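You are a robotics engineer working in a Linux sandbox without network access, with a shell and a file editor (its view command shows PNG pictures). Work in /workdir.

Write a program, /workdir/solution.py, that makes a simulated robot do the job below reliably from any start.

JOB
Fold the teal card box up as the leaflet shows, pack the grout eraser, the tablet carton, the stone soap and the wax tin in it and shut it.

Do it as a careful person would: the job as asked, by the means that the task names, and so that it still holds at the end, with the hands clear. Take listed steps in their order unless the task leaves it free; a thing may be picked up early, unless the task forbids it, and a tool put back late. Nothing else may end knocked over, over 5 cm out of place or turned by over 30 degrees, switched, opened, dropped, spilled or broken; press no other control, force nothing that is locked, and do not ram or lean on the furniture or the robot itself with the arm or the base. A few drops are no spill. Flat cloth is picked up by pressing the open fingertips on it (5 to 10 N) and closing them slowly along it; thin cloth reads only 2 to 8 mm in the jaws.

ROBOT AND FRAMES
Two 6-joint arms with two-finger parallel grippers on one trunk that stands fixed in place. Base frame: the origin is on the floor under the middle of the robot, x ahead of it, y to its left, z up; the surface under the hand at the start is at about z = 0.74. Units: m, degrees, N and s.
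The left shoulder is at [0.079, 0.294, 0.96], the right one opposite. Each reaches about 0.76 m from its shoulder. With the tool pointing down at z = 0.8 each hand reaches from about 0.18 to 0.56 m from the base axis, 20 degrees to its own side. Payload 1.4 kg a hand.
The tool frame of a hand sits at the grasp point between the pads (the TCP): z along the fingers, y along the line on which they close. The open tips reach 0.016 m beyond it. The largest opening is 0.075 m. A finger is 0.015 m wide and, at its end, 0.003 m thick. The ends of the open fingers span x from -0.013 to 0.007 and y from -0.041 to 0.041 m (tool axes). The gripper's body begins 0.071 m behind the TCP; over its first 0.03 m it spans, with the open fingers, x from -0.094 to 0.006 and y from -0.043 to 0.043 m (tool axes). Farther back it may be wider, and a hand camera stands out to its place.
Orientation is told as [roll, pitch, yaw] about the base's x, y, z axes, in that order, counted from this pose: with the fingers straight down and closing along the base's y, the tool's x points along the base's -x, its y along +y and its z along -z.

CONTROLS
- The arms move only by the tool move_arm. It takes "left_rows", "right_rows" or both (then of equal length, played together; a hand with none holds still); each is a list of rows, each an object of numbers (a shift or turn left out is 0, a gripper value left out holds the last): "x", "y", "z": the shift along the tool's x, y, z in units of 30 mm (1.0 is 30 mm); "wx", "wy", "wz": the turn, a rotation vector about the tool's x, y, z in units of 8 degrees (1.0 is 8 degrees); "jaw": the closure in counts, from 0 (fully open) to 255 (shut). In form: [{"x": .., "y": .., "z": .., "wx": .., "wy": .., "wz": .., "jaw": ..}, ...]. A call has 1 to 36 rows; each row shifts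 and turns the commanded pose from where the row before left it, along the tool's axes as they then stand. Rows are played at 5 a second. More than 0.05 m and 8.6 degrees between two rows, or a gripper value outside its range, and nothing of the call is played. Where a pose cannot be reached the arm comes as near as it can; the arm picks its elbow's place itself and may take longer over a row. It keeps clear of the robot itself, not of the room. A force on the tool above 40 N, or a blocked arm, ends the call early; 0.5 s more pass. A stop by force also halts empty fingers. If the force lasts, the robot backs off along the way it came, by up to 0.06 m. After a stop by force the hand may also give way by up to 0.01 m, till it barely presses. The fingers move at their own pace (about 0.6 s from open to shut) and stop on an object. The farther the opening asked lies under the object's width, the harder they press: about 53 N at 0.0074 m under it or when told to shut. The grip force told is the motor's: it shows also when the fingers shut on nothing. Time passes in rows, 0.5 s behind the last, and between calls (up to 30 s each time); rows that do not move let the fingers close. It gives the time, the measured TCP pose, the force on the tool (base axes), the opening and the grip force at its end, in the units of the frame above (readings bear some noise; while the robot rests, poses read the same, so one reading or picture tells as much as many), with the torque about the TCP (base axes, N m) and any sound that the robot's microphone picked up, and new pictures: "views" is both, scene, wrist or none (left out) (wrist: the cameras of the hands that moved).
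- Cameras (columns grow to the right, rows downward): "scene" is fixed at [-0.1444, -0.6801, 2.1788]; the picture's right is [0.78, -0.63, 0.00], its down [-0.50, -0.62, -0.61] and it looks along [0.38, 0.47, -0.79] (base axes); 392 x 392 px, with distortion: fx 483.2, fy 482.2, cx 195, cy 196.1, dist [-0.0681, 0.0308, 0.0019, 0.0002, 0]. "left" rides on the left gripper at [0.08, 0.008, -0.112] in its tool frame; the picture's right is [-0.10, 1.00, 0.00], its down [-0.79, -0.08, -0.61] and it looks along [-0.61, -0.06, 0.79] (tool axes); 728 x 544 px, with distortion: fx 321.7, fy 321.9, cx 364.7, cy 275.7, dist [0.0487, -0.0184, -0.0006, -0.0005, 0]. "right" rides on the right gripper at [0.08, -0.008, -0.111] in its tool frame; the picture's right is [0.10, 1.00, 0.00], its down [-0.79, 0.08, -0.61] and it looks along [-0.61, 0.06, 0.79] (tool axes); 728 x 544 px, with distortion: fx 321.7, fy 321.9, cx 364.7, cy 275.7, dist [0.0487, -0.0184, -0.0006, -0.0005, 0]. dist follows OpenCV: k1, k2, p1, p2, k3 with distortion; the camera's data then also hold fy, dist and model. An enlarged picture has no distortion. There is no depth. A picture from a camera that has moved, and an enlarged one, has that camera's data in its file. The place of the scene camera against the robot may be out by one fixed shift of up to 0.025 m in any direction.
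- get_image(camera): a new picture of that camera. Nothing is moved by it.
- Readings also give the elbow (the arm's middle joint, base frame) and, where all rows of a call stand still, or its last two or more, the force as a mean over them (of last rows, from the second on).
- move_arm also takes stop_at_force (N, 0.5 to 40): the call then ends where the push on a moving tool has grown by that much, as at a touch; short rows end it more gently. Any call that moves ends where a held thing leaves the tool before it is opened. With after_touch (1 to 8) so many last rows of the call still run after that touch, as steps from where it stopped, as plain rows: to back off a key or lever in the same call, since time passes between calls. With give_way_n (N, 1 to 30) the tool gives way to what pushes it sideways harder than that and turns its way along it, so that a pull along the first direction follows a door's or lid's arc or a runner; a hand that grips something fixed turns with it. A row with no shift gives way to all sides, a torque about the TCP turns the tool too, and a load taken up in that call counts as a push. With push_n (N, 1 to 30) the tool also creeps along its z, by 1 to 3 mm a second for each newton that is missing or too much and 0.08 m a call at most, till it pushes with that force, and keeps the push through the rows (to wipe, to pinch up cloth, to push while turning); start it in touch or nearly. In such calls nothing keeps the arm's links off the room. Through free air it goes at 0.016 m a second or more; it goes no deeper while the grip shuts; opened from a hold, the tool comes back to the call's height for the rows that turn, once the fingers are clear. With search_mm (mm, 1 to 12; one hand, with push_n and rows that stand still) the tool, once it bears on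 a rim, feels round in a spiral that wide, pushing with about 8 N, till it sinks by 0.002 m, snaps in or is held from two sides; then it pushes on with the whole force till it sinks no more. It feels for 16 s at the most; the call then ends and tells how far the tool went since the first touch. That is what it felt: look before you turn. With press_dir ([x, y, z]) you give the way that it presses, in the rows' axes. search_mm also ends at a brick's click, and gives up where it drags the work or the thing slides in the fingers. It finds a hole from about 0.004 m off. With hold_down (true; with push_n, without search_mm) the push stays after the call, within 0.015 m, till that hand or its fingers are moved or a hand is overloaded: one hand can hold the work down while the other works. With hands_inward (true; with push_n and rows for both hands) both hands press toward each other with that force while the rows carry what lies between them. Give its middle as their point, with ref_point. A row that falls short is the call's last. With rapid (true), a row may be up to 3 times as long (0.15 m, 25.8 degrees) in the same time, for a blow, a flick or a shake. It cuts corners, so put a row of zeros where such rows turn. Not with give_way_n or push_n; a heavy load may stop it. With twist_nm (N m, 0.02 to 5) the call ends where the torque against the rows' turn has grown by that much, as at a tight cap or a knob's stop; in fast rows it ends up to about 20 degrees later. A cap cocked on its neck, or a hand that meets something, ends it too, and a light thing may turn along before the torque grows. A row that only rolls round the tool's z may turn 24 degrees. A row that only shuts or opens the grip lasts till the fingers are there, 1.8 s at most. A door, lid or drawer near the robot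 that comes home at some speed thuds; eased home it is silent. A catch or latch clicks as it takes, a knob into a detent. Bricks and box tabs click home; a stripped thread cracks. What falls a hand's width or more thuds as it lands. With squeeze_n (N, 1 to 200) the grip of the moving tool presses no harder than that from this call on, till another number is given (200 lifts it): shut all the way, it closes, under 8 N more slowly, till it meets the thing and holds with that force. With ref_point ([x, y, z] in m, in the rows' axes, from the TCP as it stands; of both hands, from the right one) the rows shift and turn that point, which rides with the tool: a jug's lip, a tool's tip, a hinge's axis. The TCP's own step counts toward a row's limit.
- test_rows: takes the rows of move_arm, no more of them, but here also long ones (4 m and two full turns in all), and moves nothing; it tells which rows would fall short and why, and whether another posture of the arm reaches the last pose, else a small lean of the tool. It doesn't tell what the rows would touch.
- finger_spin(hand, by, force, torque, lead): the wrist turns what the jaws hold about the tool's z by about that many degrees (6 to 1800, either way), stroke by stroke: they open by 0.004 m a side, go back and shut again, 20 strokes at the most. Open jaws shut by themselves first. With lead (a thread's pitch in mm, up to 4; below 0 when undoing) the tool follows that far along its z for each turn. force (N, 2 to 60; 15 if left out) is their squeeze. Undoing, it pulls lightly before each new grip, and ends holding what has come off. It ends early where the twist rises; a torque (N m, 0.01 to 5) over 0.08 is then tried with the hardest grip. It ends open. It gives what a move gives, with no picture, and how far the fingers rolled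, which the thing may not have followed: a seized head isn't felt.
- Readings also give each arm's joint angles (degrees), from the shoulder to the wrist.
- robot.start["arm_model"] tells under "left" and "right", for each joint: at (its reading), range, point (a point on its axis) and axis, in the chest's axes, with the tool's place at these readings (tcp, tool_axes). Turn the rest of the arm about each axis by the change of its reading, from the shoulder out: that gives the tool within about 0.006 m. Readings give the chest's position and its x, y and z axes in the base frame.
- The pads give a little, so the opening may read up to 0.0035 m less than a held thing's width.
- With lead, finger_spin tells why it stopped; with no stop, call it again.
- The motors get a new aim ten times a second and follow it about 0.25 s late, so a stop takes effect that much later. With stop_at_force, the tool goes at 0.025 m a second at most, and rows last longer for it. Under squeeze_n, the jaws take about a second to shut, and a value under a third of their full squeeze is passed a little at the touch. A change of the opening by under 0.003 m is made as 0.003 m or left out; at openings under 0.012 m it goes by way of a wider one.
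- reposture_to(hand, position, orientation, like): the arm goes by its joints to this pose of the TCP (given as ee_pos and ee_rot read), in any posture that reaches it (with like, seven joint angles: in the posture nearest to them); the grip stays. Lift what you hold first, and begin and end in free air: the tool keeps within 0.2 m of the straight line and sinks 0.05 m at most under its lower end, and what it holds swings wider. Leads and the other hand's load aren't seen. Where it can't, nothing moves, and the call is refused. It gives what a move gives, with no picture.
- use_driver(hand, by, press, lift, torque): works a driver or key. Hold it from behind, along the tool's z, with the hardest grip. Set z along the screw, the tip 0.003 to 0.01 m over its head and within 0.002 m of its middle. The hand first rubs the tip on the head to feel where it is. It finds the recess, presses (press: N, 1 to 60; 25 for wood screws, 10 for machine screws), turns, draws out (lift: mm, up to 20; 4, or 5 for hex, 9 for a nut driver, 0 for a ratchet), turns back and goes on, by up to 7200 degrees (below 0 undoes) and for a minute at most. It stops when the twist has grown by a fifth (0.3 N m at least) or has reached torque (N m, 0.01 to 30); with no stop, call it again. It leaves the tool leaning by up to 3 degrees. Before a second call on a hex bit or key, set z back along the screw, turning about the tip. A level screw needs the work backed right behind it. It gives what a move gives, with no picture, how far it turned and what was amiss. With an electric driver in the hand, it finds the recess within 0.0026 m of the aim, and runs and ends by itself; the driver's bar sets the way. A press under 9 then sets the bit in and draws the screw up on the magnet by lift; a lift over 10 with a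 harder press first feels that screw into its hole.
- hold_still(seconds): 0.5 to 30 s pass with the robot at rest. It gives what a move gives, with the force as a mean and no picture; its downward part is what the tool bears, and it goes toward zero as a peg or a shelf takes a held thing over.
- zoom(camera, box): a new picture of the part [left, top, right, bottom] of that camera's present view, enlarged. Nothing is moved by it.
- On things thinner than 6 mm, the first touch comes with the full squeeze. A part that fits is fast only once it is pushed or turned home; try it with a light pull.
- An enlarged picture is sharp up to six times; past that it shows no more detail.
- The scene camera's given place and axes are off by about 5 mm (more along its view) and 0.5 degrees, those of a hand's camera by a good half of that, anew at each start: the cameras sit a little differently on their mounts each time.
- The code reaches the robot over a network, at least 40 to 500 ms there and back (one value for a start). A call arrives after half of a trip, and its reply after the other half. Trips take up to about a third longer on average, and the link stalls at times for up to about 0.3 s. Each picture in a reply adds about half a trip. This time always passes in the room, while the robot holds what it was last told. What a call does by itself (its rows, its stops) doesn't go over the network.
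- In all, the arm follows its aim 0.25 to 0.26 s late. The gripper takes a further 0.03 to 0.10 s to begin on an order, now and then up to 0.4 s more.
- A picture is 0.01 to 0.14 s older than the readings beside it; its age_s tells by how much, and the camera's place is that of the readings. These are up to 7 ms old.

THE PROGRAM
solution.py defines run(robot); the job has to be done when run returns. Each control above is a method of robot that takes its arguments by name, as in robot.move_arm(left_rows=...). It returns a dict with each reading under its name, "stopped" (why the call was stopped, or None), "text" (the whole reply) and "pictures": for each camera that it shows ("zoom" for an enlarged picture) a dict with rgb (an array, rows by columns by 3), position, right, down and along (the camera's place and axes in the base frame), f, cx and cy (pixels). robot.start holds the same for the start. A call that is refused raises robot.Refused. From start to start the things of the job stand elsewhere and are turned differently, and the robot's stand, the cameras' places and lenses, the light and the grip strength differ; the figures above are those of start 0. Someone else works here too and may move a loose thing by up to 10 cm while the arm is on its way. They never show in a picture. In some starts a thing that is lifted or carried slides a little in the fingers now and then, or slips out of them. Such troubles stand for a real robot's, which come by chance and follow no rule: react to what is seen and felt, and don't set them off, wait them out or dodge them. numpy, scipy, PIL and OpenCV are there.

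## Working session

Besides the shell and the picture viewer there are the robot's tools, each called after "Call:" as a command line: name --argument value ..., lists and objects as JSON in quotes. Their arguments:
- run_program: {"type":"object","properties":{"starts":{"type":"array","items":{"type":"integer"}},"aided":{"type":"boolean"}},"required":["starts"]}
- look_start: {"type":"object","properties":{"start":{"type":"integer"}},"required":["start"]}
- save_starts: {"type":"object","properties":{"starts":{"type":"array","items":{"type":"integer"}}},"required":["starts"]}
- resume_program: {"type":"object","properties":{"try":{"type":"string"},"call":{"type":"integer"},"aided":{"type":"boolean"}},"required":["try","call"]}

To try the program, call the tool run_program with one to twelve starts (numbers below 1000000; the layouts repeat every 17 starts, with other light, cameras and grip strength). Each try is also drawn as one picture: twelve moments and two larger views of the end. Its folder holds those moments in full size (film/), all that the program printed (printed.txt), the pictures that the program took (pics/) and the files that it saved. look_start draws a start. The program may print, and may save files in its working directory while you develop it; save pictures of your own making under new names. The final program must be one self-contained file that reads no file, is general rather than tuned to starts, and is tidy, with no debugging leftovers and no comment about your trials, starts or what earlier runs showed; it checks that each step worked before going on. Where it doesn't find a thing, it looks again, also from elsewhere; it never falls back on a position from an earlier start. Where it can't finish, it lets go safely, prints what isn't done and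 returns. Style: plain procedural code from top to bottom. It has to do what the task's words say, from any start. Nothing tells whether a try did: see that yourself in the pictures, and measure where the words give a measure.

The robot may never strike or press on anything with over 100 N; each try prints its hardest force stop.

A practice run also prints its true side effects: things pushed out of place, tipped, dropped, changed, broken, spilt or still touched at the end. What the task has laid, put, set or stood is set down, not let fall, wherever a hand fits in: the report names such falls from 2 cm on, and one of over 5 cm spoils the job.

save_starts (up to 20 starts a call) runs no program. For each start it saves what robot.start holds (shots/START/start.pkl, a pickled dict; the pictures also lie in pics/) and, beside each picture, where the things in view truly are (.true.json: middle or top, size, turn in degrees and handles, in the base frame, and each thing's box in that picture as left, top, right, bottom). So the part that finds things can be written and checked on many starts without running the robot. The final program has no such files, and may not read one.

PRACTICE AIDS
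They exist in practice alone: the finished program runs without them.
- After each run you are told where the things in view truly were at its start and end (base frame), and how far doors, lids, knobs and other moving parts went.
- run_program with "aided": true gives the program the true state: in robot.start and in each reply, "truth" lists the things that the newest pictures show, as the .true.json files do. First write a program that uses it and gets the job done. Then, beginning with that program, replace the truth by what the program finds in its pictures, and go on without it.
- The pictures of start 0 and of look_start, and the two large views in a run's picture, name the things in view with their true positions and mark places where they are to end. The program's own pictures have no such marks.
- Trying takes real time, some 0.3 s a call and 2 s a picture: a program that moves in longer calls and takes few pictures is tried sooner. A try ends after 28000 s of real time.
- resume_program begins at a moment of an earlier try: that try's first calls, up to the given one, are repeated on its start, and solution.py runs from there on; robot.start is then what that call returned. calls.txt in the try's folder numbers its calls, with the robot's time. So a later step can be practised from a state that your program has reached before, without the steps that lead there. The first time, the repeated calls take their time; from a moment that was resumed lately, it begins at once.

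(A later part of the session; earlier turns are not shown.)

```bash
cd /workdir; cat src/e_fold.py
```

```text
# ---------------------------------------------------------------- shifting the box

SIDES_PLACE = (365, 315, -86)
EARS_PLACE = (400, 250, -10)
FRONT_PLACE = (365, 140, -9)
BACK_PLACE = (350, 150, -82)
WINGS_PLACE = (305, 300, -90)
FLAP_PLACE = (345, 140, -12)
PACKING_PLACE = (315, 115, 0)
SHUTTING_PLACE = (335, 135, 3)
SIDE_TOP = 147
POSTURES = list(product((8, 18, -5, 28), (0, 50, -50, 85, -85)))


def lies_free(box, gap=22):
    """Whether the box, lying so, keeps clear of the other things on the table."""
    gaps = apply(box, box_points(world.folds))[:, None] - world.obstacles
    return not ((np.hypot(gaps[..., 0], gaps[..., 1]) < gap) & (gaps[..., 2] < 10)).any()


def drag(spots, press, pull, lean, spin):
    """Set the left fingertips down on the first of these spots and lead them through the others."""
    home = shoulderward("left", pose(p=spots[0]))
    R = leaning(home, lean, turn(spin * Z) @ home)
    approach("left", way(spots[0] + 45 * Z, R, jaw=0))
    move("left", [way(spots[0] + 6 * Z, R), way(spots[0], R, -press * Z, rows=2)]
         + [way(b, R, pull * unit(b - a) - press * Z, step=16) for a, b in zip(spots, spots[1:])]
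         + [way(spots[-1], R, rows=2), way(spots[-1] + 45 * Z, R)])


def slide_blank(goal):
    """One step toward the goal: drag the flat blank by its floor, or shove it round by a front ear."""
    pivot, swing = vec(0, 140, 0), np.clip(goal[2] - yaw_of(world.box), -40, 40)
    swing *= abs(swing) > 7
    angles = np.linspace(0, swing * 1.15 + 4 * np.sign(swing), 7)
    arc = [apply(about(pivot, a * Z), (-np.sign(swing) * 139, -85, 0)) for a in angles]
    shoves = [(arc, 3, 2, *posture) for posture in POSTURES]
    for aside in (0, 35, 70, 105):
        landing = on_table(goal[0] + 10 * (swing != 0), goal[1] - 40 * (swing > 0) + aside, yaw_of(world.box) + swing)
        stages = [landing @ about(pivot, -swing * share * Z) for share in (0, 0.5, 1)]
        if all(lies_free(stage) for stage in stages):
            break
    shift = (inverse(world.box) @ stages[-1])[:3, 3] * (1, 1, 0)
    if swing and np.linalg.norm(shift) < 45 - aside / 4 and rehearse(choose, drag, shoves):
        return choose(drag, shoves)
    spots = [shoulderward("left") * (40, 28, 0) * k + CARD * Z for k in (1, 0, -1)]
    spots.sort(key=lambda spot: abs(np.linalg.norm(apply(world.box, spot + shift / 2)[:2] - (60, 300)) - 370))
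    choose(drag, [([spot, spot + shift + 12 * unit(shift)], 10, 5, *posture) for posture in POSTURES for spot in spots])


def side_grip(name, y=0, pitch=0, camera=-Y):
    """A grip from above on a standing side."""
    frame, angle = crease_frame(name), world.folds[name]
    R = astride(angle, np.sign(frame[:3, 1] @ camera), pitch)
    return placed(frame, [way(along(angle) * 14 + y * frame[1, :3], R)])[0]


def take(hand, grip):
    approach(hand, way(grip.p - 60 * grip.R[:, 2], grip.R, jaw=36))
    move(hand, [way(grip.p, grip.R, step=15), way(grip.p, grip.R, jaw=0, rows=3)])


def carry(hand, grip, tilt=np.eye(4), press=0):
    """Bring the gripped box to where world.box says, tilted or pressed down."""
    move(hand, placed(tilt, [way(grip.p, grip.R, -press * Z, step=16, rows=3)]))


def shift_box(place, share, name, camera, pitch):
    now, grip = vec(*world.box[:2, 3], yaw_of(world.box)), side_grip(name, 0, pitch, camera)
    take("left", grip)
    stages = [inverse(world.box) @ on_table(*now + (place - now) * s) for s in np.linspace(0, share, 4)[1:]]
    move("left", [placed(stage, [way(grip.p, grip.R, step=16)])[0] for stage in stages])
    world.box = world.box @ stages[-1]
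    let_go("left")


def move_box(place):
    """Slide the box to a place by one of its sides, in stages if the wrist can't turn that far."""
    standing = [name for name in ("side-", "side+") if world.folds[name] > 60]
    park("right")
    if not standing:
        return slide_blank(place)
    choose(shift_box, product([place], (1, 0.6, 0.35), standing, (-Y, Y), (0, 12, 24)))


def let_go(hand, opening=36):
    p, R = aimed(hand)
    move(hand, [way(p, R), way(p, R, jaw=opening, rows=3), way(p - 65 * R[:, 2], R, step=25)])


# ---------------------------------------------------------------- folding

def astride(angle, side, pitch=0):
    """Tool axes in a crease's frame for fingers on both faces of a panel at this angle, the camera to one side."""
    return tool(-along(angle) * np.cos(np.radians(pitch)) - side * Y * np.sin(np.radians(pitch)), side * Y)


def pry(name, length=45, roll=40, press=22, back=22, squeeze=12, pace=5):
    """Start a flat panel: one fingertip pins the card behind the crease while the other lifts the panel's edge."""
    hand, frame = "left", crease_frame(name)
    side = np.sign(shoulderward(hand, frame)[1])
    outer, opening = np.sign(astride(90, side)[0, 1]), min(length + back + 8, 75)
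    edge, R = vec(length + 5, 0, -CARD / 2), astride(87.5, side)
    middle = edge + (-opening / 2, 0, CARD / 2)
    approach(hand, placed(frame, [way(middle + 35 * Z, R, jaw=opening)])[0])
    move(hand, placed(frame, [way(middle + 6 * Z, R)]))
    settle(hand)
    move(hand, placed(frame, [way(middle, R, -press * 0.7 * Z, rows=3), way(middle, R, -press * 0.7 * Z, jaw=0, rows=2)]),
         squeeze_n=squeeze)
    width = opening - 8 if world.rehearsal else world.reply[hand + "_opening"] * 1000
    pinned = vec(length - width - 1.5, 0, CARD / 2)
    move(hand, placed(frame, [way(pinned, astride(90 + angle, side), -press * Z, finger(-outer, width))
                              for angle in np.arange(roll, -2, -pace)[::-1]]))
    move(hand, placed(frame, [way(pinned, astride(90 + roll, side), -6 * Z, finger(-outer), jaw=75, rows=2),
                              way(pinned + 45 * Z, astride(100, side), at=finger(-outer))]), squeeze_n=200)


def bend(name, top, dwell, offset, depth, pitch):
    """Take a panel between the fingers and bend it far past upright against the table, as card springs back."""
    hand, now, flat = "left", crease_frame(name), crease_frame(name, {})
    side, angle = np.sign(shoulderward(hand, now)[1]), max(world.folds[name], 40)
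    foot, R, outer = offset * side * Y, astride(angle, side, pitch), np.sign(astride(90, side)[0, 1])

    def held(angle, load=0):
        return way(foot + along(angle) * depth, astride(angle, side, pitch), -(2 + load / 110) * Z, moment=-load * Y)

    if world.folds[name] < 36:
        low, tip, length = max(3 - now[2, 3] / 2, -10), finger(outer, 34), PANELS[name].length
        ways = [way(foot + (length + 17, 0, 40), R, at=tip, jaw=34), way(foot + (length + 13, 0, low), R, at=tip),
                way(foot + (length - 15, 0, low), R, at=tip, step=10), way(held(angle).p, R, jaw=10, rows=3)]
    else:
        ways = [way(foot + along(angle) * 75, R, jaw=36), way(held(angle).p, R, step=12)]
    ways = placed(now, ways + [way(held(angle).p, R, jaw=0, rows=2)])
    approach(hand, ways[0])
    angles = np.linspace(angle + 10, top, int((top - angle) / 6.5))
    move(hand, ways[1:] + placed(flat, [held(a, 2.5 * a) for a in angles]))
    wait(dwell)
    rest = 0.6 * top
    R = astride(rest, side, pitch)
    move(hand, placed(flat, [held(a) for a in np.linspace(top, rest, 9)[1:]])
         + placed(now, [way(held(rest).p, R), way(held(rest).p, R, jaw=30, rows=2), way(foot + along(rest) * 80, R)]))


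def bend_up(name, top, dwell, offset=0, depth=21):
    choose(bend, [(name, top, dwell, offset, depth, pitch) for pitch in (15, 25, 5)])


def raise_side(name):
    if world.folds[name] < 14:
        pry(name)
    if world.folds[name] >= 14 or world.rehearsal:
        bend_up(name, SIDE_TOP, 17)


def turn_ear(name, camera, top=153, dwell=17):
    """Take an ear from above and turn it far round its crease, as card springs back."""
    frame = crease_frame(name, {"side" + name[-1]: (world.folds["side" + name[-1]] + 90) / 2})
    up, start, rest = np.sign(frame[2, 1]) * Y, world.folds[name], 0.585 * top

    def held(angle, height=3, load=0, **more):
        return way(along(angle) * (34 + 4 * camera) + height * up, tool(-up, camera * along(angle)), -load / 100 * up,
                   moment=-load * Y, **more)

    approach("left", placed(frame, [held(start, 55, jaw=34)])[0])
    move("left", placed(frame, [held(start, step=14), held(start, jaw=0, rows=3)]
                        + [held(a, load=3 * a) for a in np.arange(top, start, -6.9)[::-1]]))
    wait(dwell)
    move("left", placed(frame, [held(a) for a in np.linspace(top, rest, 10)[1:]]
                        + [held(rest), held(rest, jaw=24, rows=2), held(rest, 55)]))


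def fold_ears(end):
    """The right hand pins the box at its front while the left folds the ears at one end in."""
    spot = vec(0, -148, CARD) if end == "front" else vec(0, -54, 42)
    hold_down("right", spot, leaning(-Y, 52, -X))
    for name in (end + " ear+", end + " ear-"):
        if world.folds[name] < EAR_IN:
            choose(turn_ear, [(name, -1), (name, 1)])
    park("left")
    lift_off("right")


def chain_way(y, z, lean, opening, force=(0, 0), **more):
    """The right hand's inner fingertip at a point of the front wall's path."""
    R = leaning(-Y, lean, -X)
    return way((10, y, z), R, (0, *force), finger(np.sign(R[1, 1]), opening), opening, **more)


def start_front():
    """The left hand tips the box up so that the right can get a finger under the front and bend it up."""
    grip, tilt = side_grip("side-", 15, -15), about(vec(0, 115, 0), -11 * X)
    take("left", grip)
    carry("left", grip, tilt)
    approach("right", chain_way(-185, 45, 48, 0))
    move("right", [chain_way(-168, 22, 48, 0), chain_way(-138, 18, 48, 0)])
    carry("left", grip, press=12)
    move("right", [chain_way(-130, 45, 42, 0, (1.5, 2)), chain_way(-108, 70, 38, 0, (2.5, 2)),
                   chain_way(-78, 76, 34, 0, (4, 0))])
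    wait(2)
    move("right", [chain_way(-125, 52, 40, 0), chain_way(-175, 60, 40, 0), chain_way(-185, 120, 30, 0, step=30)])
    park("right")
    carry("left", grip)
    let_go("left")


def rolling_way(fold, force, lean, opening):
    """The right hand's inner fingertip on the inner wall, as both top creases are folded this far."""
    T = panel_poses({"front": 90, "top": fold, "inner": fold})["inner"]
    return chain_way(*apply(T, (0, -153, 0))[1:], lean, opening, force * T[1:3, 2])


def lock_front():
    """Push the front over the ears, press its inner wall down and pinch it till the tabs click."""
    hold_down("left", vec(0, 28, CARD), leaning(Y, 38, -X), 14)
    front, top, inner = (world.folds[name] for name in ("front", "top", "inner"))
    under = [apply(panel_poses({"front": a, "top": top, "inner": inner})["inner"], (0, -150, -gap))[1:]
             for a, gap in ((front, 22), ((front + 85) / 2, 0), (85, 0))]
    approach("right", chain_way(min(under[0][0], -135) - 25, 85, 32, 0))
    move("right", [chain_way(*under[0], 32, 0), chain_way(*under[1], 32, 0, (1.5, 1)), chain_way(*under[2], 30, 0, (2.5, 0))]
         + [rolling_way(fold, 2 + fold / 8, 28, fold) for fold in (12, 24, 36) if fold > (top + inner) / 2])
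    force = insist("right", rolling_way(48, 8, 22, 50))
    force = insist("right", rolling_way(66, force * 1.3, 18, 44))
    move("right", [chain_way(-41, 20, 10, 29, (-0.2 * force, -0.5 * force), rows=2),
                   chain_way(-53, 17, 0, 16, (0, -6), rows=2), chain_way(-63, 17, 0, 0, (0, -5), rows=3)])
    let_go("right")
    park("right")
    lift_off("left")


def back_way(back, out, below, force=0):
    """The left hand's shut fingers under the lid's edge near its hinge, as the back wall rises."""
    T = about(PANELS["back"].point, back * X)
    R = tool(vec(1.6, 0.2, -1), T[:3, :3] @ -Y)
    return way(apply(T, (-82 - out, 134, -below)), R, force * T[:3, 2], jaw=0)


def raise_back():
    """The right hand tips the box up so that the left can get under the lid and raise the back wall."""
    grip, tilt = side_grip("side+", 0, 8), about(vec(0, -66.5, 0), 14 * X)
    take("right", grip)
    carry("right", grip, tilt)
    under = placed(tilt, [back_way(0, *spot) for spot in ((55, -10), (45, 26), (4, 28))])
    approach("left", under[0])
    move("left", under[1:])
    carry("right", grip, press=14)
    move("left", [back_way(back, 2, below, force) for back, below, force in ((40, 20, 3), (60, 14, 4), (78, 8, 5), (92, 3, 6))])
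    wait(3)
    move("left", [back_way(70, 2, 14), back_way(50, 4, 22), back_way(50, 50, 14)])
    park("left")
    let_go("right")


def lid_way(back, lid, reach, push=0, press=0, rows=1):
    """The left hand's shut fingertips on the lid, so far from its hinge, pushing forward and pressing down."""
    frame = crease_frame("lid", {"back": back}) @ pose(turn(-lid * Y))
    return way(apply(frame, (reach, 0, -2)), leaning(Y, np.clip(190 - back - lid, 20, 48), -X), (0, -push, -press),
               jaw=0, rows=rows)


def front_way(y, z, push=0, press=0, rows=1):
    return way((0, y, z), leaning(-Y, 50, -X), (0, push, -press), jaw=0, rows=rows)


def shut_lid():
    """The left pushes the back upright and the lid over; the right stops the box and then tucks the flap in."""
    park("left")
    approach("right", front_way(-100, 75))
    move("right", [front_way(-85, 38), front_way(-70, 38, 3)])
    start = lid_way(world.folds["back"] - 6, world.folds["lid"], 100)
    approach("left", way(start.p + (0, 55, 25), start.R, jaw=0))
    move("left", [way(start.p + (0, 45, 0), start.R), start, lid_way(52, 12, 80, 2, 0), lid_way(56, 12, 50, 2.5, 1),
                  lid_way(62, 12, 30, 3.5, 2), lid_way(77, 16, 30, 5, 2.5), lid_way(91, 21, 30, 6.5, 3, rows=2)])
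    move("left", [lid_way(91, 40, 30, 6, 5, rows=2), lid_way(91, 58, 30, 5.5, 8, rows=2), lid_way(90, 75, 30, 3.5, 12, rows=3)])
    move("right", [front_way(-90, 38), front_way(-85, 57), front_way(-55, 57, 2, rows=4)])
    move("left", [lid_way(90, 80, 30, 3, 13, rows=2)])
    move("right", [front_way(-85, 60), front_way(-85, 100), front_way(-35, 95), front_way(-35, 48, press=6, rows=4)])
    lift_off("left", 120)
    park("left")
    wait(20)
    lift_off("right", 120)
```

```bash
cd /workdir; cat src/f_pack.py src/g_main.py dev/m1.py; cat dev/devlib.py
```

```text
# ---------------------------------------------------------------- packing

GOODS = {"tablet carton": SimpleNamespace(size=(66, 42, 19), slot=(-36, 25)),
         "stone soap": SimpleNamespace(size=(62, 38, 18), slot=(37, 28)),
         "grout eraser": SimpleNamespace(size=(58, 30, 19), slot=(-36, -24)),
         "wax tin": SimpleNamespace(size=(44, 44, 19), slot=(37, -22))}


def grips(hand, frame, yaws, pitch):
    """The most upright tool axes, with this pitch, for a grip across the y axis of a thing that lies at frame."""
    for tilt, yaw in product((0, 4, -4, 8, -8), yaws):
        R = turn(yaw * Z) @ turn(tilt * X) @ leaning(X, pitch, X)
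        q = joints_for(hand, way((0, 0, 5), R), frame, margin=4)
        if q is not None and joints_for(hand, way((0, 0, 65), R), frame, q, 4) is not None:
            return R, abs(tilt)
    return None


def plan_packing(name, lying, box):
    """A hand, and tool axes for taking a thing and for setting it down, that tilt it as little as may be."""
    slot, round_one, plans = box @ pose(p=(*GOODS[name].slot, CARD)), name == "wax tin", []
    for hand in ("right", "left"):
        pitches = (0, 7, 14, 21, 28)
        takes = {p: grips(hand, lying, range(0, 360, 30 if round_one else 180), p) for p in pitches}
        puts = {p: grips(hand, slot, (0, 180, 30, -30, 150, 210)[:6 if round_one else 2], p) for p in pitches}
        for a, b in product(pitches, pitches):
            if takes[a] and puts[b] and abs(a - b) < 10:
                plans.append((abs(a - b) + 0.1 * a + takes[a][1] + puts[b][1], hand, takes[a][0], puts[b][0]))
        if plans:
            return min(plans, key=lambda plan: plan[0])[1:]
    return None


def pack(name):
    lying, width = world.goods[name], GOODS[name].size[1]
    plan = plan_packing(name, lying, world.box)
    if plan is None:
        raise Trouble(f"the {name} is out of reach")
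    hand, pick, put = plan
    if world.rehearsal:
        world.obstacles = world.obstacles[:0]
    park(OTHER[hand])
    frame = inverse(world.box) @ lying
    approach(hand, placed(frame, [way(65 * Z, pick, jaw=min(width + 24, 75))])[0])
    move(hand, placed(frame, [way(28 * Z, pick)]))
    settle(hand)
    move(hand, placed(frame, [way(6 * Z, pick, step=10), way(6 * Z, pick, jaw=0, rows=5)]), squeeze_n=25)
    move(hand, placed(frame, [way(65 * Z, pick)]))
    if not world.rehearsal and abs(world.reply[hand + "_opening"] * 1000 - width + 1.5) > 5:
        raise Trouble(f"the {name} isn't in the fingers")
    slot = vec(*GOODS[name].slot, CARD)
    approach(hand, way(slot + 65 * Z, put))
    move(hand, [way(slot + 32 * Z, put)])
    settle(hand)
    move(hand, [way(slot + 6 * Z, put, step=10), way(slot + 6 * Z, put, jaw=width + 7, rows=3), way(slot + 75 * Z, put)])


# ---------------------------------------------------------------- the job

def back_off():
    """Let go, and lift low hands clear."""
    for hand in HANDS:
        rebase(hand)
    for hand in HANDS:
        arm, (p, R), opening = world.arms[hand], aimed(hand), world.reply[hand + "_opening"] * 1000
        if p[2] < 130:
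            away = p + 12 * Z - 35 * R[:, 2]
            for w in (way(p + 3 * Z, R, jaw=opening + 25 if arm.jaw > 250 and opening > 1 else None, rows=3),
                      way(p + 12 * Z, R), way(away, R), way(away + 60 * Z, R)):
                with suppress(Trouble, world.robot.Refused):
                    move(hand, [w])


def attempt(what, done, step, *arguments, tries=2):
    """Do a step and look at the result, again if need be."""
    for _ in range(tries):
        if done():
            return
        try:
            step(*arguments)
        except (Trouble, world.robot.Refused) as trouble:
            print(f"Trouble with {what}: {trouble}")
            back_off()
        survey()
    if not done():
        raise Trouble(what)


def folded(angle, *names):
    return lambda: all(world.folds[name] > angle for name in names)


def find_place(usual, step, *arguments):
    """The place nearest to the usual one where the box lies free and the step is within easy reach."""
    shifts = sorted(product((0, -20, 20, -40, 40), (0, 30, -30, 60, 90), (0, 10, -10, 20, -20, 30)),
                    key=lambda shift: np.linalg.norm(vec(*shift) * (1, 1, 2)))
    for margin, shift in product((7, 4), shifts):
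        place = np.add(usual, shift)
        if lies_free(on_table(*place)) and rehearse(step, *arguments, margin=margin, box=on_table(*place)):
            return place
    raise Trouble("there is no room")


def at_place(usual, step, *arguments):
    """Do a step, first moving the box if it can't be done where the box lies."""
    if not rehearse(step, *arguments):
        place = find_place(usual, step, *arguments)
        attempt("moving the box", lambda: rehearse(step, *arguments), move_box, place, tries=14)
    step(*arguments)


EAR_IN = 82


def raise_sides():
    for name in ("side+", "side-"):
        attempt("raising a side", folded(80, name), at_place, SIDES_PLACE, raise_side, name, tries=6)


def close_front():
    attempt("the front ears", folded(EAR_IN, "front ear+", "front ear-"), at_place, EARS_PLACE, fold_ears, "front")
    attempt("starting the front wall", folded(20, "front"), at_place, EARS_PLACE, start_front)
    attempt("locking the front wall", folded(80, "front", "top", "inner"), at_place, FRONT_PLACE, lock_front)


def close_back():
    attempt("the back ears", folded(EAR_IN, "back ear+", "back ear-"), at_place, FRONT_PLACE, fold_ears, "back")
    attempt("raising the back wall", folded(25, "back"), at_place, BACK_PLACE, raise_back)


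def shape_lid():
    for name in ("wing-", "wing+"):
        attempt("a lid wing", folded(86, name), at_place, WINGS_PLACE, bend_up, name, 154, 20, -10, 19)
    attempt("the lid flap", folded(84, "flap"), at_place, FLAP_PLACE, bend_up, "flap", 154, 20, 18, 19)
def pack_all():
    park('left')
    dev_goods(); c=np.mean([T[:3,3] for T in world.goods.values()],0)
    for n in GOODS:
        q=first_viewpoint('right',c,(-120,-140,-100,180,-80),(25,35,45),(290,340))
        if q is not None and not SIM: park('left'); record(look('right',q),'tray')
        dev_goods(); at_place(PACKING_PLACE,pack,n); log(gstate())
    survey()
_settle=settle
def settle(h,*a,**k):
    import sys
    _settle(h,*a,**k)
    if sys._getframe(1).f_code.co_name=='pack' and not SIM and not world.rehearsal: record(look(h),'hover')
def shut():
    dev(SPLIT=3); at_place(SHUTTING_PLACE,shut_lid); survey(); wait(5); log(tstate())
def run(robot):
    restore(robot); dev(PICS=1,QUIET=bool(SIM),HIDE=ALL)
    if not SIM and which()%2: dev(PICS=2)
    if which() in (2,7,10): dev(SIDE_TOP=151)
    for f in (raise_sides,close_front,close_back,shape_lid,pack_all,shut):
        try: f()
        except Trouble as t: log('FAILED',t); return
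        ckpt(f.__name__)
# ---- dev helpers
import pickle, time, builtins
np.set_printoptions(precision=1,suppress=True,linewidth=220)
SIM=None
import faulthandler
def watchdog(s): faulthandler.dump_traceback_later(s,exit=True,file=open('watchdog.txt','w'))
def snap(tag='',**k):
    if SIM: SIM.snap(tag,**k)
def print(*a): log('PRINT',*a)
def log(*a,**k):
    with open('log.txt','a') as f: builtins.print(*a,file=f)
LIMIT=3300
class Wrap:
    def __init__(s,robot,n=0): s._r=robot; s.n=n; s.start=robot.start; s.Refused=robot.Refused; s.t0=time.time(); watchdog(200)
    def __getattr__(s,name):
        f=getattr(s._r,name)
        def g(**kw):
            watchdog(420); r=f(**kw); s.n+=1; watchdog(200)
            if time.time()-s.t0>LIMIT: raise SystemExit('real time limit')
            x=[l for l in r.get('text','').split('\n') if l and not l.startswith(('t:','left_','right_','chest','left joints allow','right joints allow','truth','stops so far'))]
            if x and name!='get_image': log('   TEXT',' / '.join(x)[:420])
            for t in r.get('truth',[]): world.truth[t['name'].replace('teal card box ','')]=t|{'n':s.n}
            return r
        return g
SHORT={'left side':'side-','right side':'side+','left front ear':'front ear-','right front ear':'front ear+','left back ear':'back ear-','right back ear':'back ear+','front wall':'front','wall top':'top','inner wall':'inner','back wall':'back','lid':'lid'}
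def tname(n):
    if n in SHORT: return SHORT[n]
    if 'wing' in n: return 'wing-' if 'left' in n else 'wing+'
    return 'flap' if 'flap' in n else n
def tfolds(): return {tname(n):t['now'] for n,t in world.truth.items() if 'now' in t}
def tbox():
    b=world.truth['teal card box']; return pose(turn([0,0,b['yaw']]),[b['centre'][0]*1000,b['centre'][1]*1000,740])
def tstate():
    b=world.truth['teal card box']; d=inverse(world.box)@world.gauge@tbox() if hasattr(world,'gauge') else np.eye(4)
    return f"box {d[0,3]:.0f},{d[1,3]:.0f},{turn_of(d[:3,:3])[2]:.0f} z{b['centre'][2]*1000-741:.0f} t{b['tilt']} "+' '.join(f"{tname(n).replace('front ear','fe').replace('back ear','be')}:{t['now']:.0f}{'' if t['n']==world.robot.n else '?'}" for n,t in sorted(world.truth.items()) if 'now' in t and abs(t['now'])>1.5 and not(tname(n) in HIDE and abs(t['now']-91)<6))
def dev_obstacles():
    t=world.truth.get('grey goods tray')
    if t: world.obstacles=apply(world.gauge@on_table(t['centre'][0]*1000,t['centre'][1]*1000,t['yaw']),[(x,y,23 if max(abs(x)-70,abs(y)-95)<0 else 12) for x in np.linspace(-85,85,9) for y in np.linspace(-110,110,11)])
def sync(): dev_obstacles(); world.box=world.gauge@tbox(); world.folds=dict.fromkeys(PANELS,0.)|tfolds()
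def survey(*a,**k):
    was=tstate()
    if PICS: dev_pics(PICS>1)
    else: park('right')
    sync(); log('  SURVEY',tbox()[:2,3].round(),round(yaw_of(tbox())),was,'t',world.reply['t'],'n',world.robot.n)
    if not SIM: dump(f'n{world.robot.n}')
def dump(name): pickle.dump({k:v for k,v in vars(world).items() if k!='robot'}|{'n':world.robot.n,'reply':world.reply|{'pictures':{}}},open(('/tmp/sim/' if SIM else '')+f'ck_{name}.pkl','wb'))
PICS=False; HIDE=()
def dev_begin(robot):
    world.truth={t['name'].replace('teal card box ',''):t|{'n':0} for t in robot.start.get('truth',[])}; begin(Wrap(robot))
def ckpt(name):
    if SIM: SIM.save(name)
    log('CKPT',name,world.robot.n,'t',world.reply['t'],'real',round(time.time()-world.robot.t0))
    dump(name)
def restore(robot,f=None,local=None):
    """f: remote checkpoint(s) 'NNN/name' (the start is found from the arm model); local: replica checkpoint"""
    if SIM and not local or not SIM and not f:
        dev_begin(robot); which(); world.box=tbox(); world.gauge=np.eye(4)
        if SIM: park('left','right')
        else: dev_calibrate(); ckpt('cal')
        sync(); return
    if SIM: SIM.load(local); d=pickle.load(open(f'/tmp/sim/ck_{local}.pkl','rb'))
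    else:
        import glob
        C=[pickle.load(open(p,'rb')) for g in f.split() for p in glob.glob('/workdir/runs/%s*/ck_%s.pkl'%tuple(g.split('/')))]
        d=min(C,key=lambda d:sum(np.abs(np.array(d['reply'][h+'_ee_pos'])-robot.start[h+'_ee_pos']).sum() for h in HANDS)+abs(d['reply']['t']-robot.start['t'])/100)
    world.robot=Wrap(robot,d.pop('n')); vars(world).update(d); world.rehearsal=0
_move=move; SPLIT=False; VIEW=None; QUIET=False
def move(h,ways,**kw):
    import sys
    if world.rehearsal: return _move(h,ways,**kw)
    fr=sys._getframe(1); tag=fr.f_code.co_name
    k=SPLIT if SPLIT and len(ways)>1 else len(ways)
    for i in range(0,len(ways),k):
        part=ways[i:i+k]; w=part[-1]
        try: _move(h,part,**kw)
        finally:
            p,R=in_box(h,w.at); s=f"{h[0]} {w.p.round()} e{(p-w.p).round()} r{turn_of(R@w.R.T).round()} F{(world.box[:3,:3].T@world.reply[h+'_force']).round()} w{world.reply[h+'_opening']*1000:.0f} g{world.reply[h+'_gripper_force']:.0f}".replace('. ',' ').replace('.]',']').replace('-0','0')
            if QUIET and SIM: SIM.quiet()
            if not QUIET: log(world.robot.n,tag,' '.join(s.split()).replace('[ ','['),'|',tstate(),'|',SIM.touch(True) if SIM else '')
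            if VIEW is not None: snap(f'{world.robot.n} {tag}',**VIEW)
def dev(**k): globals().update(k)
def pic(*cams):
    for c in cams: world.reply=world.reply|world.robot.get_image(camera=c)
def dev_calibrate():
    world.box=tbox(); S=[]; world.ks=[]
    for h in HANDS[::-1]:
        park(OTHER[h]); play({h:[(world.arms[h].q,np.zeros(6),0)]})
        for q in spread_viewpoints(h,apply(world.box,vec(0,40,0)+70*(h=="right")*shoulderward(h))):
            s=look(h,q); view,W,k=fit_blank(s,inverse(shot_pose(s))@world.box); world.ks.append(int(k)); record(s,'cal')
            if k>80: S.append((s,view,W))
    r=calibrate(S); log('cal res',world.ks,r.std(0),abs(r).max(1)); world.gauge=world.box@inverse(tbox()); log('gauge',turn_of(world.gauge[:3,:3]),world.box[:3,3]-tbox()[:3,3])
def record(s,tag):
    d=dict(n=world.robot.n,tag=tag,hand=s.hand,q=s.q,camera=shot_pose(s),tool=chain(world.arms[s.hand],s.q)[0],position=s.picture['position'],picture={k:v for k,v in s.picture.items() if k!='rgb'},
      was=(world.box,dict(world.folds)),truth=dict(world.truth),gauge=getattr(world,'gauge',np.eye(4)),opening=world.reply[s.hand+'_opening'],qs={h:true_joints(h) for h in HANDS})
    with open('shots.pkl','ab') as f: pickle.dump(d,f)
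def dev_pics(both=True):
    park('right'); T=world.box; world.box=world.gauge@tbox(); c=apply(world.box,(0,45,15)); Q=[first_viewpoint('left',c,az) for az in ((120,100,140,160),(-120,-140,-100,-160))]
    Q=sorted([q for q in Q if q is not None],key=lambda q:abs(q-world.arms['left'].q).max()); F=world.folds
    for q in Q[:1+both]:
        sync()
        if SIM: travel({'left':q})
        else: s=look('left',q); world.box,world.folds=T,F; record(s,'survey')
def gf(h): return f"g{world.reply[h+'_gripper_force']:.0f} o{world.reply[h+'_opening']*1000:.1f}"
LAY=[(411,209),(420,203),(368,155),(356,309),(412,160),(415,184),(367,-4),(403,191),(413,131),(437,148),(511,164),(435,204),(414,162),(477,55),(358,127),(504,168),(440,210)]
def which():
    if not hasattr(world,'layout'): world.layout=int(np.linalg.norm(np.array(LAY)-tbox()[:2,3],axis=1).argmin())
    return world.layout
def safe(f,*a,**k):
    try: f(*a,**k); return True
    except (Trouble,world.robot.Refused) as e:
        log('TROUBLE',f.__name__,a,e)
        for h in HANDS:
            rebase(h)
            if tool_pose(h)[2,3]<800:
                p,R=aimed(h); move(h,[way(p,R,jaw=75,rows=3),way(p+Z*70,R)],squeeze_n=200)
def dev_goods():
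    world.goods={n:world.gauge@pose(turn(t['yaw']*Z),(t['centre'][0]*1000,t['centre'][1]*1000,t['centre'][2]*1000-GOODS[n].size[2]/2)) for n,t in world.truth.items() if n in GOODS}
def gstate():
    dev_goods(); return ' '.join(f"{n.split()[1]}{(inverse(world.box)@T)[:3,3].round()}{yaw_of(inverse(world.box)@T):.0f}t{world.truth[n].get('tilt')}" for n,T in world.goods.items())
ALL=('front','top','inner','front ear+','front ear-','back ear+','back ear-','side+','side-')
```

```bash
cd /workdir; cat dev/n7.py; cat dev/rep.sh; cat dev/mk.sh; ls /tmp/sim/*.pkl
```

```text
def run(robot):
    restore(robot); dev(PICS=1,QUIET=1,HIDE=ALL)
    for f in (close_back,shape_lid,pack_all,shut):
        try: f()
        except Trouble as t: log('FAILED',t); return
        ckpt(f.__name__)
#!/bin/bash
# rep.sh experiment [sim args]
cd /workdir; dev/mk.sh $1; shift; timeout 550 python3 dev/sim.py ${@:-1 335 340 -82} 2>&1 | sed -E 's/ (stone soap|wax tin|grout eraser|tablet carton)\/floor:[0-9]+//g; s/ w-[23] g[23][0-9]//; s/ front\/fe.:[0-9]+//g; s/ z-?0 t0//' | cut -c1-${W:-220}
#!/bin/bash
cd /workdir; cat src/[a-y]_*.py dev/devlib.py "$@" > solution.py; python3 -m py_compile solution.py
/tmp/sim/ck_a.pkl
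/tmp/sim/ck_b.pkl
/tmp/sim/ck_back.pkl
/tmp/sim/ck_bears.pkl
/tmp/sim/ck_close_back.pkl
/tmp/sim/ck_close_front.pkl
/tmp/sim/ck_ears.pkl
/tmp/sim/ck_flap.pkl
/tmp/sim/ck_front.pkl
/tmp/sim/ck_pack_all.pkl
/tmp/sim/ck_packed.pkl
/tmp/sim/ck_raise_sides.pkl
/tmp/sim/ck_s2.pkl
/tmp/sim/ck_set.pkl
/tmp/sim/ck_shape_lid.pkl
/tmp/sim/ck_shut.pkl
/tmp/sim/ck_sides.pkl
/tmp/sim/ck_slid.pkl
/tmp/sim/ck_started.pkl
/tmp/sim/ck_w2.pkl
/tmp/sim/ck_wing.pkl
/tmp/sim/ck_wings.pkl
/tmp/sim/state_a.pkl
/tmp/sim/state_b.pkl
/tmp/sim/state_back.pkl
/tmp/sim/state_bears.pkl
/tmp/sim/state_close_back.pkl
/tmp/sim/state_close_front.pkl
/tmp/sim/state_ears.pkl
/tmp/sim/state_flap.pkl
/tmp/sim/state_front.pkl
/tmp/sim/state_pack_all.pkl
/tmp/sim/state_packed.pkl
/tmp/sim/state_raise_sides.pkl
/tmp/sim/state_s2.pkl
/tmp/sim/state_set.pkl
/tmp/sim/state_shape_lid.pkl
/tmp/sim/state_shut.pkl
/tmp/sim/state_sides.pkl
/tmp/sim/state_slid.pkl
/tmp/sim/state_started.pkl
/tmp/sim/state_w2.pkl
/tmp/sim/state_wing.pkl
/tmp/sim/state_wings.pkl
```

```bash
cd /workdir; cat dev/sim.py
```

```text
"""My own rough model of the robot and the box, for designing moves: python3 dev/sim.py START [x y yaw] [hinge=angle ...]"""
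import sys,os,pickle,runpy,json,glob,time,numpy as np,mujoco,cv2
from scipy.spatial.transform import Rotation as Rot
OUT=os.environ.get('OUT','/tmp/sim'); os.makedirs(OUT,exist_ok=True); os.chdir(OUT); open('log.txt','w')
G=runpy.run_path(os.environ.get('SOL','/workdir/solution.py'))['run'].__globals__; g=type('g',(),G); W=G['world']
P=G['PANELS']; HANDS=G['HANDS']; chain=G['chain']; sag=G['sag']; pose=G['pose']; turn=G['turn']
LONG={'side-':'left side','side+':'right side','front ear-':'left front ear','front ear+':'right front ear','back ear-':'left back ear','back ear+':'right back ear','front':'front wall','top':'wall top','inner':'inner wall','back':'back wall','lid':'lid','flap':'lid flap','wing-':'left lid wing','wing+':'right lid wing'}
E_=float(os.environ.get('EAR',127)); LEN={'side':127,'front ear':E_,'back ear':E_,'front':float(os.environ.get('FRONT',100)),'top':float(os.environ.get("TOP",200)),'inner':float(os.environ.get("TOP",200)),'back':140,'lid':140,'flap':140,'wing':127}
f=lambda v,s=1e-3:' '.join(f'{x*s:.6g}' for x in np.ravel(v))
quat=lambda R:f(Rot.from_matrix(R).as_quat()[[3,0,1,2]],1)
def build(st,things,box,err):
    assets=[]; act=[]; eq=[]
    def mesh(n,V,rgba,extra=''):
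        assets.append(f'<mesh name="{n}" vertex="{f(V)}"/>'); return f'<geom name="{n}" type="mesh" mesh="{n}" rgba="{rgba}" {extra}/>'
    def bx(n,lo,hi,rgba,extra=''): lo,hi=np.array(lo,float),np.array(hi,float); return f'<geom name="{n}" type="box" pos="{f((lo+hi)/2)}" size="{f((hi-lo)/2)}" rgba="{rgba}" {extra}/>'
    arms={}; s=''
    for k,h in enumerate(HANDS):
        a=arms[h]=G['make_arm'](st,h); a.seat=np.eye(4); G['set_errors'](a,G['USUAL_ERRORS']+err[k]); prev=np.zeros(3); c=f'contype="{2<<k}" conaffinity="{1|(4>>k)}"'; dark='.25 .25 .28 1' if k==0 else '.35 .25 .25 1'
        for i in range(6):
            kp=G['STIFFNESS'][i]/1000
            s+=f'<body pos="{f(a.points[i]-prev)}" gravcomp="1"><inertial pos="0 0 0" mass="{[.2,.3,1.2,.8,.3,.3][i]}" diaginertia="1e-3 1e-3 1e-3"/><joint name="{h}{i}" axis="{f(a.axes[i],1)}" damping="{[5,5,5,1.2,1.2,1][i]}" armature="{[.03,.03,.03,.005,.005,.005][i]}" frictionloss="{kp*G["FRICTION_LAG"][i]*1.1}" solreffriction="0.004 1" solimpfriction=".99 .99 .001"/>'
            if 0<i<5: s+=f'<geom name="{h[0]}.link{i}" type="capsule" fromto="0 0 0 {f(a.points[i+1]-a.points[i])}" size=".03" rgba=".8 .8 .8 1" {c}/>'
            act.append(f'<position joint="{h}{i}" kp="{kp}"/>'); prev=a.points[i]
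        s+=f'<body name="{h}" pos="{f(a.home[:3,3]-prev)}" quat="{quat(a.home[:3,:3])}" gravcomp="1"><inertial pos="-.04 0 -.1" mass=".5" diaginertia="1e-3 1e-3 1e-3"/>'
        s+=bx(h[0]+'.body',(-96,-43,-100),(6,43,-68),dark,c)+bx(h[0]+'.cam',(62,-24,-135),(105,24,-98),dark,c)+bx(h[0]+'.arm',(0,-15,-125),(70,15,-108),dark,c)+f'<geom name="{h[0]}.motor" type="cylinder" fromto="-.0445 0 -.1 -.0445 0 -.15" size=".03" rgba="{dark}" {c}/>'
        for sg in (1,-1):
            n=h[0]+'.f'+'+-'[sg<0]; sec=lambda z,x0,x1,t:[(x,sg*y,z) for x in (x0,x1) for y in (0,t)]
            s+=f'<body gravcomp="1"><inertial pos="0 0 0" mass=".08" diaginertia="1e-4 1e-4 1e-4"/><joint name="{n}" type="slide" axis="0 {sg} 0" damping="30" armature=".5" frictionloss="1" range="0 .0375"/>'
            s+=mesh(n,sec(16,-7,4,2.2)+sec(-9,-29.5,4,7),dark,c+f' friction="{os.environ.get("PAD",.9)}" priority="1" solref="{os.environ.get("SR",.004)} 1" solimp="{os.environ.get("SI",".98 .998 .0005")}"')+mesh(n+'2',sec(-9,-29.5,4,7)+sec(-54,-70,6,26)+sec(-68,-80,6,26),dark,c+' friction=".6" priority="1"')+'</body>'
        act.append(f'<position joint="{h[0]}.f+" kp="28800" forcerange="-106 106"/>'); eq.append(f'<joint joint1="{h[0]}.f+" joint2="{h[0]}.f-" solref=".004 1" solimp=".999 .999 .001"/>')
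        s+='</body>'*7
    def panel(n,org):
        p=P[n]; o=np.zeros(3) if p.point is None else p.point; V=p.outline.copy(); col='.1 .6 .6 1' if n.rstrip('+-') in('floor','front','side','back','lid') else '.15 .75 .55 1'
        if n=='inner': V=V[[4,5,6,7]]
        if n=='floor': V=V*(0.985,0.98)
        area=cv2.contourArea(V.astype('float32')); m=area*0.55e-6*5
        t=f'<body name="{n}" pos="{f(o-org)}" gravcomp="0.8">' if p.parent else f'<body name="floor" pos="{f(box[:3,3])}" quat="{quat(box[:3,:3])}" gravcomp="0.8"><freejoint name="floor"/>'
        if p.parent: t+=f'<joint name="{n}" axis="{f(p.axis,1)}" stiffness="{LEN[n.rstrip("+-")]*0.047*57.3e-3}" damping=".004" armature="5e-5" range="-30 175"/>'
        t+=mesh(n,[np.r_[v,z]-o for v in V for z in (0,2.8)],col,f'mass="{m}"')
        return t+''.join(panel(c,o) for c in P if P[c].parent==n)+'</body>'
    s+=panel('floor',np.zeros(3))
    for t in things:
        if 'yaw' not in t or 'centre' not in t: continue
        n=t['name']; R=turn([0,0,t['yaw']]); z=np.array(t['size'])*1000; c=np.array(t['centre'])*1000
        if 'tray' in n:
            s+=f'<body name="{n}" pos="{f((c[0],c[1],740))}" quat="{quat(R)}">'+bx('tray',(-85,-110,0),(85,110,4),'.5 .5 .5 1')+''.join(bx(f'tray{i}',lo+(0,),hi+(12,),'.5 .5 .5 1') for i,(lo,hi) in enumerate([((-85,-110),(-82,110)),((82,-110),(85,110)),((-85,-110),(85,-107)),((-85,107),(85,110))]))+'</body>'
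        elif 'teal' not in n:
            s+=f'<body name="{n}" pos="{f((c[0],c[1],744.05+z[2]/2))}" quat="{quat(R)}"><freejoint/><geom name="{n}" mass=".04" rgba=".7 .4 .2 1" '+(f'type="cylinder" size="{f(z[1:]/2)}"' if 'tin' in n else f'type="box" size="{f(z/2)}"')+'/></body>'
    x=f'''<mujoco><option timestep=".002" integrator="implicitfast" cone="elliptic" impratio="10" iterations="30" tolerance="1e-6"><flag sleep="disable"/></option><default><geom friction="{os.environ.get('MU',.5)}" solref=".004 1" solimp=".98 .998 .0005"/></default><asset>{''.join(assets)}</asset><worldbody>
    <geom name="table" type="plane" pos="0 0 .74" size="2 2 .1" rgba=".8 .75 .65 1"/>{s}</worldbody><equality>{''.join(eq)}</equality><actuator>{''.join(act)}</actuator></mujoco>'''
    return mujoco.MjModel.from_xml_string(x),arms
class Robot:
    class Refused(Exception): pass
    def __init__(s,n,box=None,folds={},seed=None):
        st=s.st=pickle.load(open(f'/workdir/shots/{n}/start.pkl','rb')); s.things={t['name']:t for p in glob.glob(f'/workdir/shots/{n}/pics/*.true.json') for t in json.load(open(p))['things']}
        b=s.things['teal card box']; box=box or (b['centre'][0]*1000,b['centre'][1]*1000,b['yaw'])
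        err=np.zeros((2,17)) if seed is None else np.random.default_rng(seed).normal(size=(2,17))*np.r_[.1,.06,.08,.3,.3,.5,np.zeros(11)]
        s.m,s.arms=build(st,s.things.values(),pose(turn([0,0,box[2]]),(*box[:2],740)),err); m=s.m; d=s.d=mujoco.MjData(m); s.S=S=type(W)()
        s.hq=np.array([m.joint(n).qposadr[0] for n in LONG]); s.k0=m.jnt_stiffness.copy(); S.rest=np.array([folds.get(n,0.) for n in LONG],float); d.qpos[s.hq]=np.radians(S.rest); S.latched=False
        s.jq={h:m.joint(h+'0').qposadr[0]+np.arange(6) for h in HANDS}; s.ja={h:7*k+np.arange(6) for k,h in enumerate(HANDS)}; S.cmd={}; S.q={}; S.jaw={h:75. for h in HANDS}; S.sq={h:53 for h in HANDS}
        for h in HANDS:
            a=s.arms[h]; q=S.q[h]=np.radians(st[h+'_joint angles'])[[0,1,3,4,5,6]]; d.qpos[s.jq[h]]=d.ctrl[s.ja[h]]=q+sag(a,q)-a.zero; S.cmd[h]=chain(a.told,q)[0]
            d.joint(h[0]+'.f+').qpos=d.joint(h[0]+'.f-').qpos=d.ctrl[s.ja[h][0]+6]=.0375
        s.snd=[]; s.seen={}; s.film=[]; s.run(.3); s.start=s.reply(None)|{k:st[k] for k in('arm_model','chest axes','chest position','pictures')}
    def save(s,n): pickle.dump((s.d.qpos.copy(),s.d.qvel.copy(),s.d.ctrl.copy(),s.d.time,vars(s.S)),open(f'/tmp/sim/state_{n}.pkl','wb'))
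    def load(s,n): s.d.qpos[:],s.d.qvel[:],s.d.ctrl[:],s.d.time,v=pickle.load(open(f'/tmp/sim/state_{n}.pkl','rb')); vars(s.S).update(v); s.run(.04)
    def q(s,h): a=s.arms[h]; q=s.d.qpos[s.jq[h]]+a.zero; return q-sag(a,q)
    def wrench(s,h):
        T,p,ax=chain(s.arms[h],s.d.qpos[s.jq[h]]+s.arms[h].zero); J=np.hstack([np.cross(ax,T[:3,3]-p),ax]); tau=-G['STIFFNESS']*(s.d.ctrl[s.ja[h]]-s.d.qpos[s.jq[h]])+np.array([5,5,5,1.2,1.2,1])*1000*s.d.qvel[s.jq[h]]
        return np.r_[np.linalg.lstsq(J[:,:3],tau,rcond=1e-3)[0],0,0,0]
    def run(s,T,goal={}):
        m,d,S=s.m,s.d,s.S; n=max(1,round(T/.02)); c0=d.ctrl.copy()
        for i in range(n):
            for h in HANDS:
                if h in goal: d.ctrl[s.ja[h]]=c0[s.ja[h]]+(goal[h]-c0[s.ja[h]])*(i+1)/n
                j=s.ja[h][0]+6; d.ctrl[j]+=np.clip((S.jaw[h] if S.jaw[h]>.1 else -8)/2000-d.ctrl[j],-.00125,.00125); m.actuator_forcerange[j,0]=-2*S.sq[h]
            th=np.degrees(d.qpos[s.hq]); e=np.maximum(25,.5*abs(th)); S.rest=np.clip(S.rest,th-e,th+e); S.rest+=np.where(th-S.rest>15,np.maximum(.6*th-S.rest,0),0)*.02/9
            m.qpos_spring[s.hq]=np.radians(S.rest); i_=list(LONG).index('inner'); m.jnt_stiffness[:]=s.k0
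            tip=G['apply'](G['panel_poses'](dict(zip(LONG,th)))['inner'],(0,-164.6,1.4))
            if not S.latched and tip[1]<-58.5 and tip[2]<2.5 and th[i_]>45: S.latched=True; s.snd.append('click')
            if S.latched:
                for k in('front','top','inner'): m.jnt_stiffness[m.joint(k).id]=8; m.qpos_spring[m.joint(k).qposadr[0]]=np.pi/2
            mujoco.mj_step(m,d,10)
            for k,v in s.contacts().items(): s.seen[k]=max(v,s.seen.get(k,0))
    def contacts(s):
        o={}; d=s.d; F=d.efc_force; ad=d.contact.efc_address
        for (a,b),e in zip(d.contact.geom,ad):
            if e>=0 and F[e]>0.1: k=(a,b); o[k]=o.get(k,0)+F[e]
        return o
    def touch(s,ever=False):
        o=s.seen if ever else s.contacts(); N=lambda i:s.m.geom(i).name.replace('front ear','fe').replace('back ear','be').rstrip('2'); D={}
        for (a,b),v in o.items():
            if v>.6 and not(N(a) in('top','inner') and '.' not in N(b) and N(b)[:2] in('fe','si')) and N(b)!='tray' and not('table' in N(a) and '.' not in N(b)): k=N(a)+'/'+N(b); D[k]=max(v,D.get(k,0))
        r=' '.join(f'{k}:{v:.0f}' for k,v in D.items()); s.seen={}; r+=''.join(f' {k}{v:.0f}' for k,v in s.flag.items())+(f' hh{s.hh:.0f}' if s.hh<60 else ''); s.hh=999; s.flag={}; return r
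    def reply(s,stop):
        r={'stopped':stop,'text':'\n'.join([stop or '']+s.snd),'t':round(s.d.time,1),'pictures':{}}; s.snd=[]; T=[]
        for h in HANDS:
            q=s.q(h); X=chain(s.arms[h].told,q)[0]; w=s.wrench(h)
            r|={h+'_ee_pos':X[:3,3]/1000,h+'_ee_rot':Rot.from_matrix(X[:3,:3]@np.diag([-1,1,-1])).as_euler('xyz',degrees=True),h+'_joint angles':np.insert(np.degrees(q),2,0),h+'_opening':2*s.d.joint(h[0]+'.f+').qpos[0],h+'_gripper_force':abs(s.d.actuator_force[s.ja[h][0]+6])/2,h+'_force':w[:3],h+'_moment':w[3:]}
        for n,t in s.things.items():
            if n=='teal card box' or 'teal' not in n and 'yaw' in t and 'centre' in t:
                b=s.d.body('floor' if 'teal' in n else n); R=b.xmat.reshape(3,3); T.append(t|{'centre':b.xpos+(0,0,.001*('teal' in n)),'yaw':np.degrees(np.arctan2(R[1,0],R[0,0])),'tilt':round(np.degrees(np.arccos(min(1,R[2,2]))))})
        r['truth']=T+[{'name':'teal card box '+LONG[n],'now':np.degrees(s.d.qpos[j])} for n,j in zip(LONG,s.hq)]; return r
    def move_arm(s,left_rows=(),right_rows=(),squeeze_n=None,**kw):
        S=s.S; rows={'left':left_rows,'right':right_rows}; stop=None; s.run(.2)
        for i in range(max(map(len,rows.values()))):
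            goal={}
            for h,R in rows.items():
                if not R: continue
                r=R[i]; a=s.arms[h]; S.cmd[h]=S.cmd[h]@pose(turn([8*r.get(k,0) for k in('wx','wy','wz')]),[30*r.get(k,0) for k in 'xyz'])
                q,e=G['solve_joints'](a.told,S.cmd[h],S.q[h]); S.q[h]=q; goal[h]=q+sag(a,s.q(h))-a.zero
                if e>3: stop='out of reach'
                if 'jaw' in r: S.jaw[h]=75*(1-r['jaw']/255)
                if squeeze_n: S.sq[h]=min(53,squeeze_n)
            s.run(.2,goal); s.watch()
            if any(np.linalg.norm(s.wrench(h)[:3])>40 for h in goal): stop='force'
            if stop:
                for h in HANDS: q=S.q[h]=s.q(h); S.cmd[h]=chain(s.arms[h].told,q)[0]; s.d.ctrl[s.ja[h]]=s.d.qpos[s.jq[h]]
                break
        s.run(.5); return s.reply(stop)
    def watch(s):
        m,d=s.m,s.d; GG=[[i for i in range(m.ngeom) if m.geom(i).name.startswith(h[0]+'.')] for h in HANDS]
        if np.linalg.norm(d.body('left').xpos-d.body('right').xpos)<.4:
            s.hh=min(s.hh,1000*min(mujoco.mj_geomDistance(m,d,a,b,.1,None) or 1 for a in GG[0] for b in GG[1]))
        for h in HANDS:
            b=d.body(h); T=pose(b.xmat.reshape(3,3),b.xpos*1000); mo,ca=G['apply'](T,[(-44.5,0,-125),(100,0,-112)])
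            if mo[0]<230 and abs(mo[1])<460: s.flag[h[0]+'MOTOR']=min(s.flag.get(h[0]+'MOTOR',999),mo[0])
            if np.hypot(ca[0]-60,abs(ca[1])-300)<85 or ca[0]<160 and ca[2]<875: s.flag[h[0]+'CAM']=ca[0]
    hh=999; flag={}
    def quiet(s):
        if s.flag or s.hh<40: G['log']('   NEAR',s.flag,round(s.hh))
        s.touch(True)
    def hold_still(s,seconds): s.run(seconds); return s.reply(None)
    def get_image(s,camera): return {}
    def view(s,eye=(1,-.8,.7),at=(0,0,30),span=380,size=(400,300)):
        b=s.d.body('floor'); R=turn([0,0,np.degrees(np.arctan2(b.xmat[3],b.xmat[0]))]); z=-R@G['unit'](eye); x=G['unit'](np.cross(z,[0,0,1])); y=np.cross(z,x); o=b.xpos+R@at/1000-z*1.2; w,h=size
        u,v=np.meshgrid(np.arange(w)-w/2,np.arange(h)-h/2); V=z+(u[...,None]*x+v[...,None]*y)*span/1200/w; N=w*h; gid=np.zeros(N,'i4'); dist=np.zeros(N); nr=np.zeros(3*N)
        mujoco.mj_multiRay(s.m,s.d,o,V.ravel(),None,1,-1,gid,dist,nr,N,5.); sh=.55+.45*abs(nr.reshape(-1,3)@G['unit'](-z*.5+x*.4+(0,0,.8)))
        im=(s.m.geom_rgba[gid,:3]*sh[:,None]*255).reshape(h,w,3); e=gid.reshape(h,w); im[1:,1:][(e[1:,1:]!=e[:-1,1:])|(e[1:,1:]!=e[1:,:-1])]*=.6; return im.astype('uint8')
    def snap(s,tag='',**k):
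        im=s.view(**k); cv2.putText(im,tag,(4,14),0,.5,(0,0,0),1); s.film.append(im)
    def reel(s):
        F=s.film; c=min(4,len(F)); F=F+[F[0]*0]*(-len(F)%c); cv2.imwrite('/workdir/dev/o.png',np.vstack([np.hstack(F[i:i+c]) for i in range(0,len(F),c)])[...,::-1])
if __name__=='__main__':
    A=sys.argv[2:]; kv=dict((a.split('=')[0].replace('fe','front ear').replace('be','back ear'),float(a.split('=')[1])) for a in A if '=' in a); box=[float(a) for a in A if '=' not in a]; seed=kv.pop('seed',None)
    r=Robot(int(sys.argv[1]),box,kv,seed and int(seed)); G['SIM']=r; t0=time.time()
    try: G['run'](r)
    finally:
        if r.film: r.reel()
        print(open('log.txt').read(),f'sim {r.d.time:.0f} s real {time.time()-t0:.0f} s')
```

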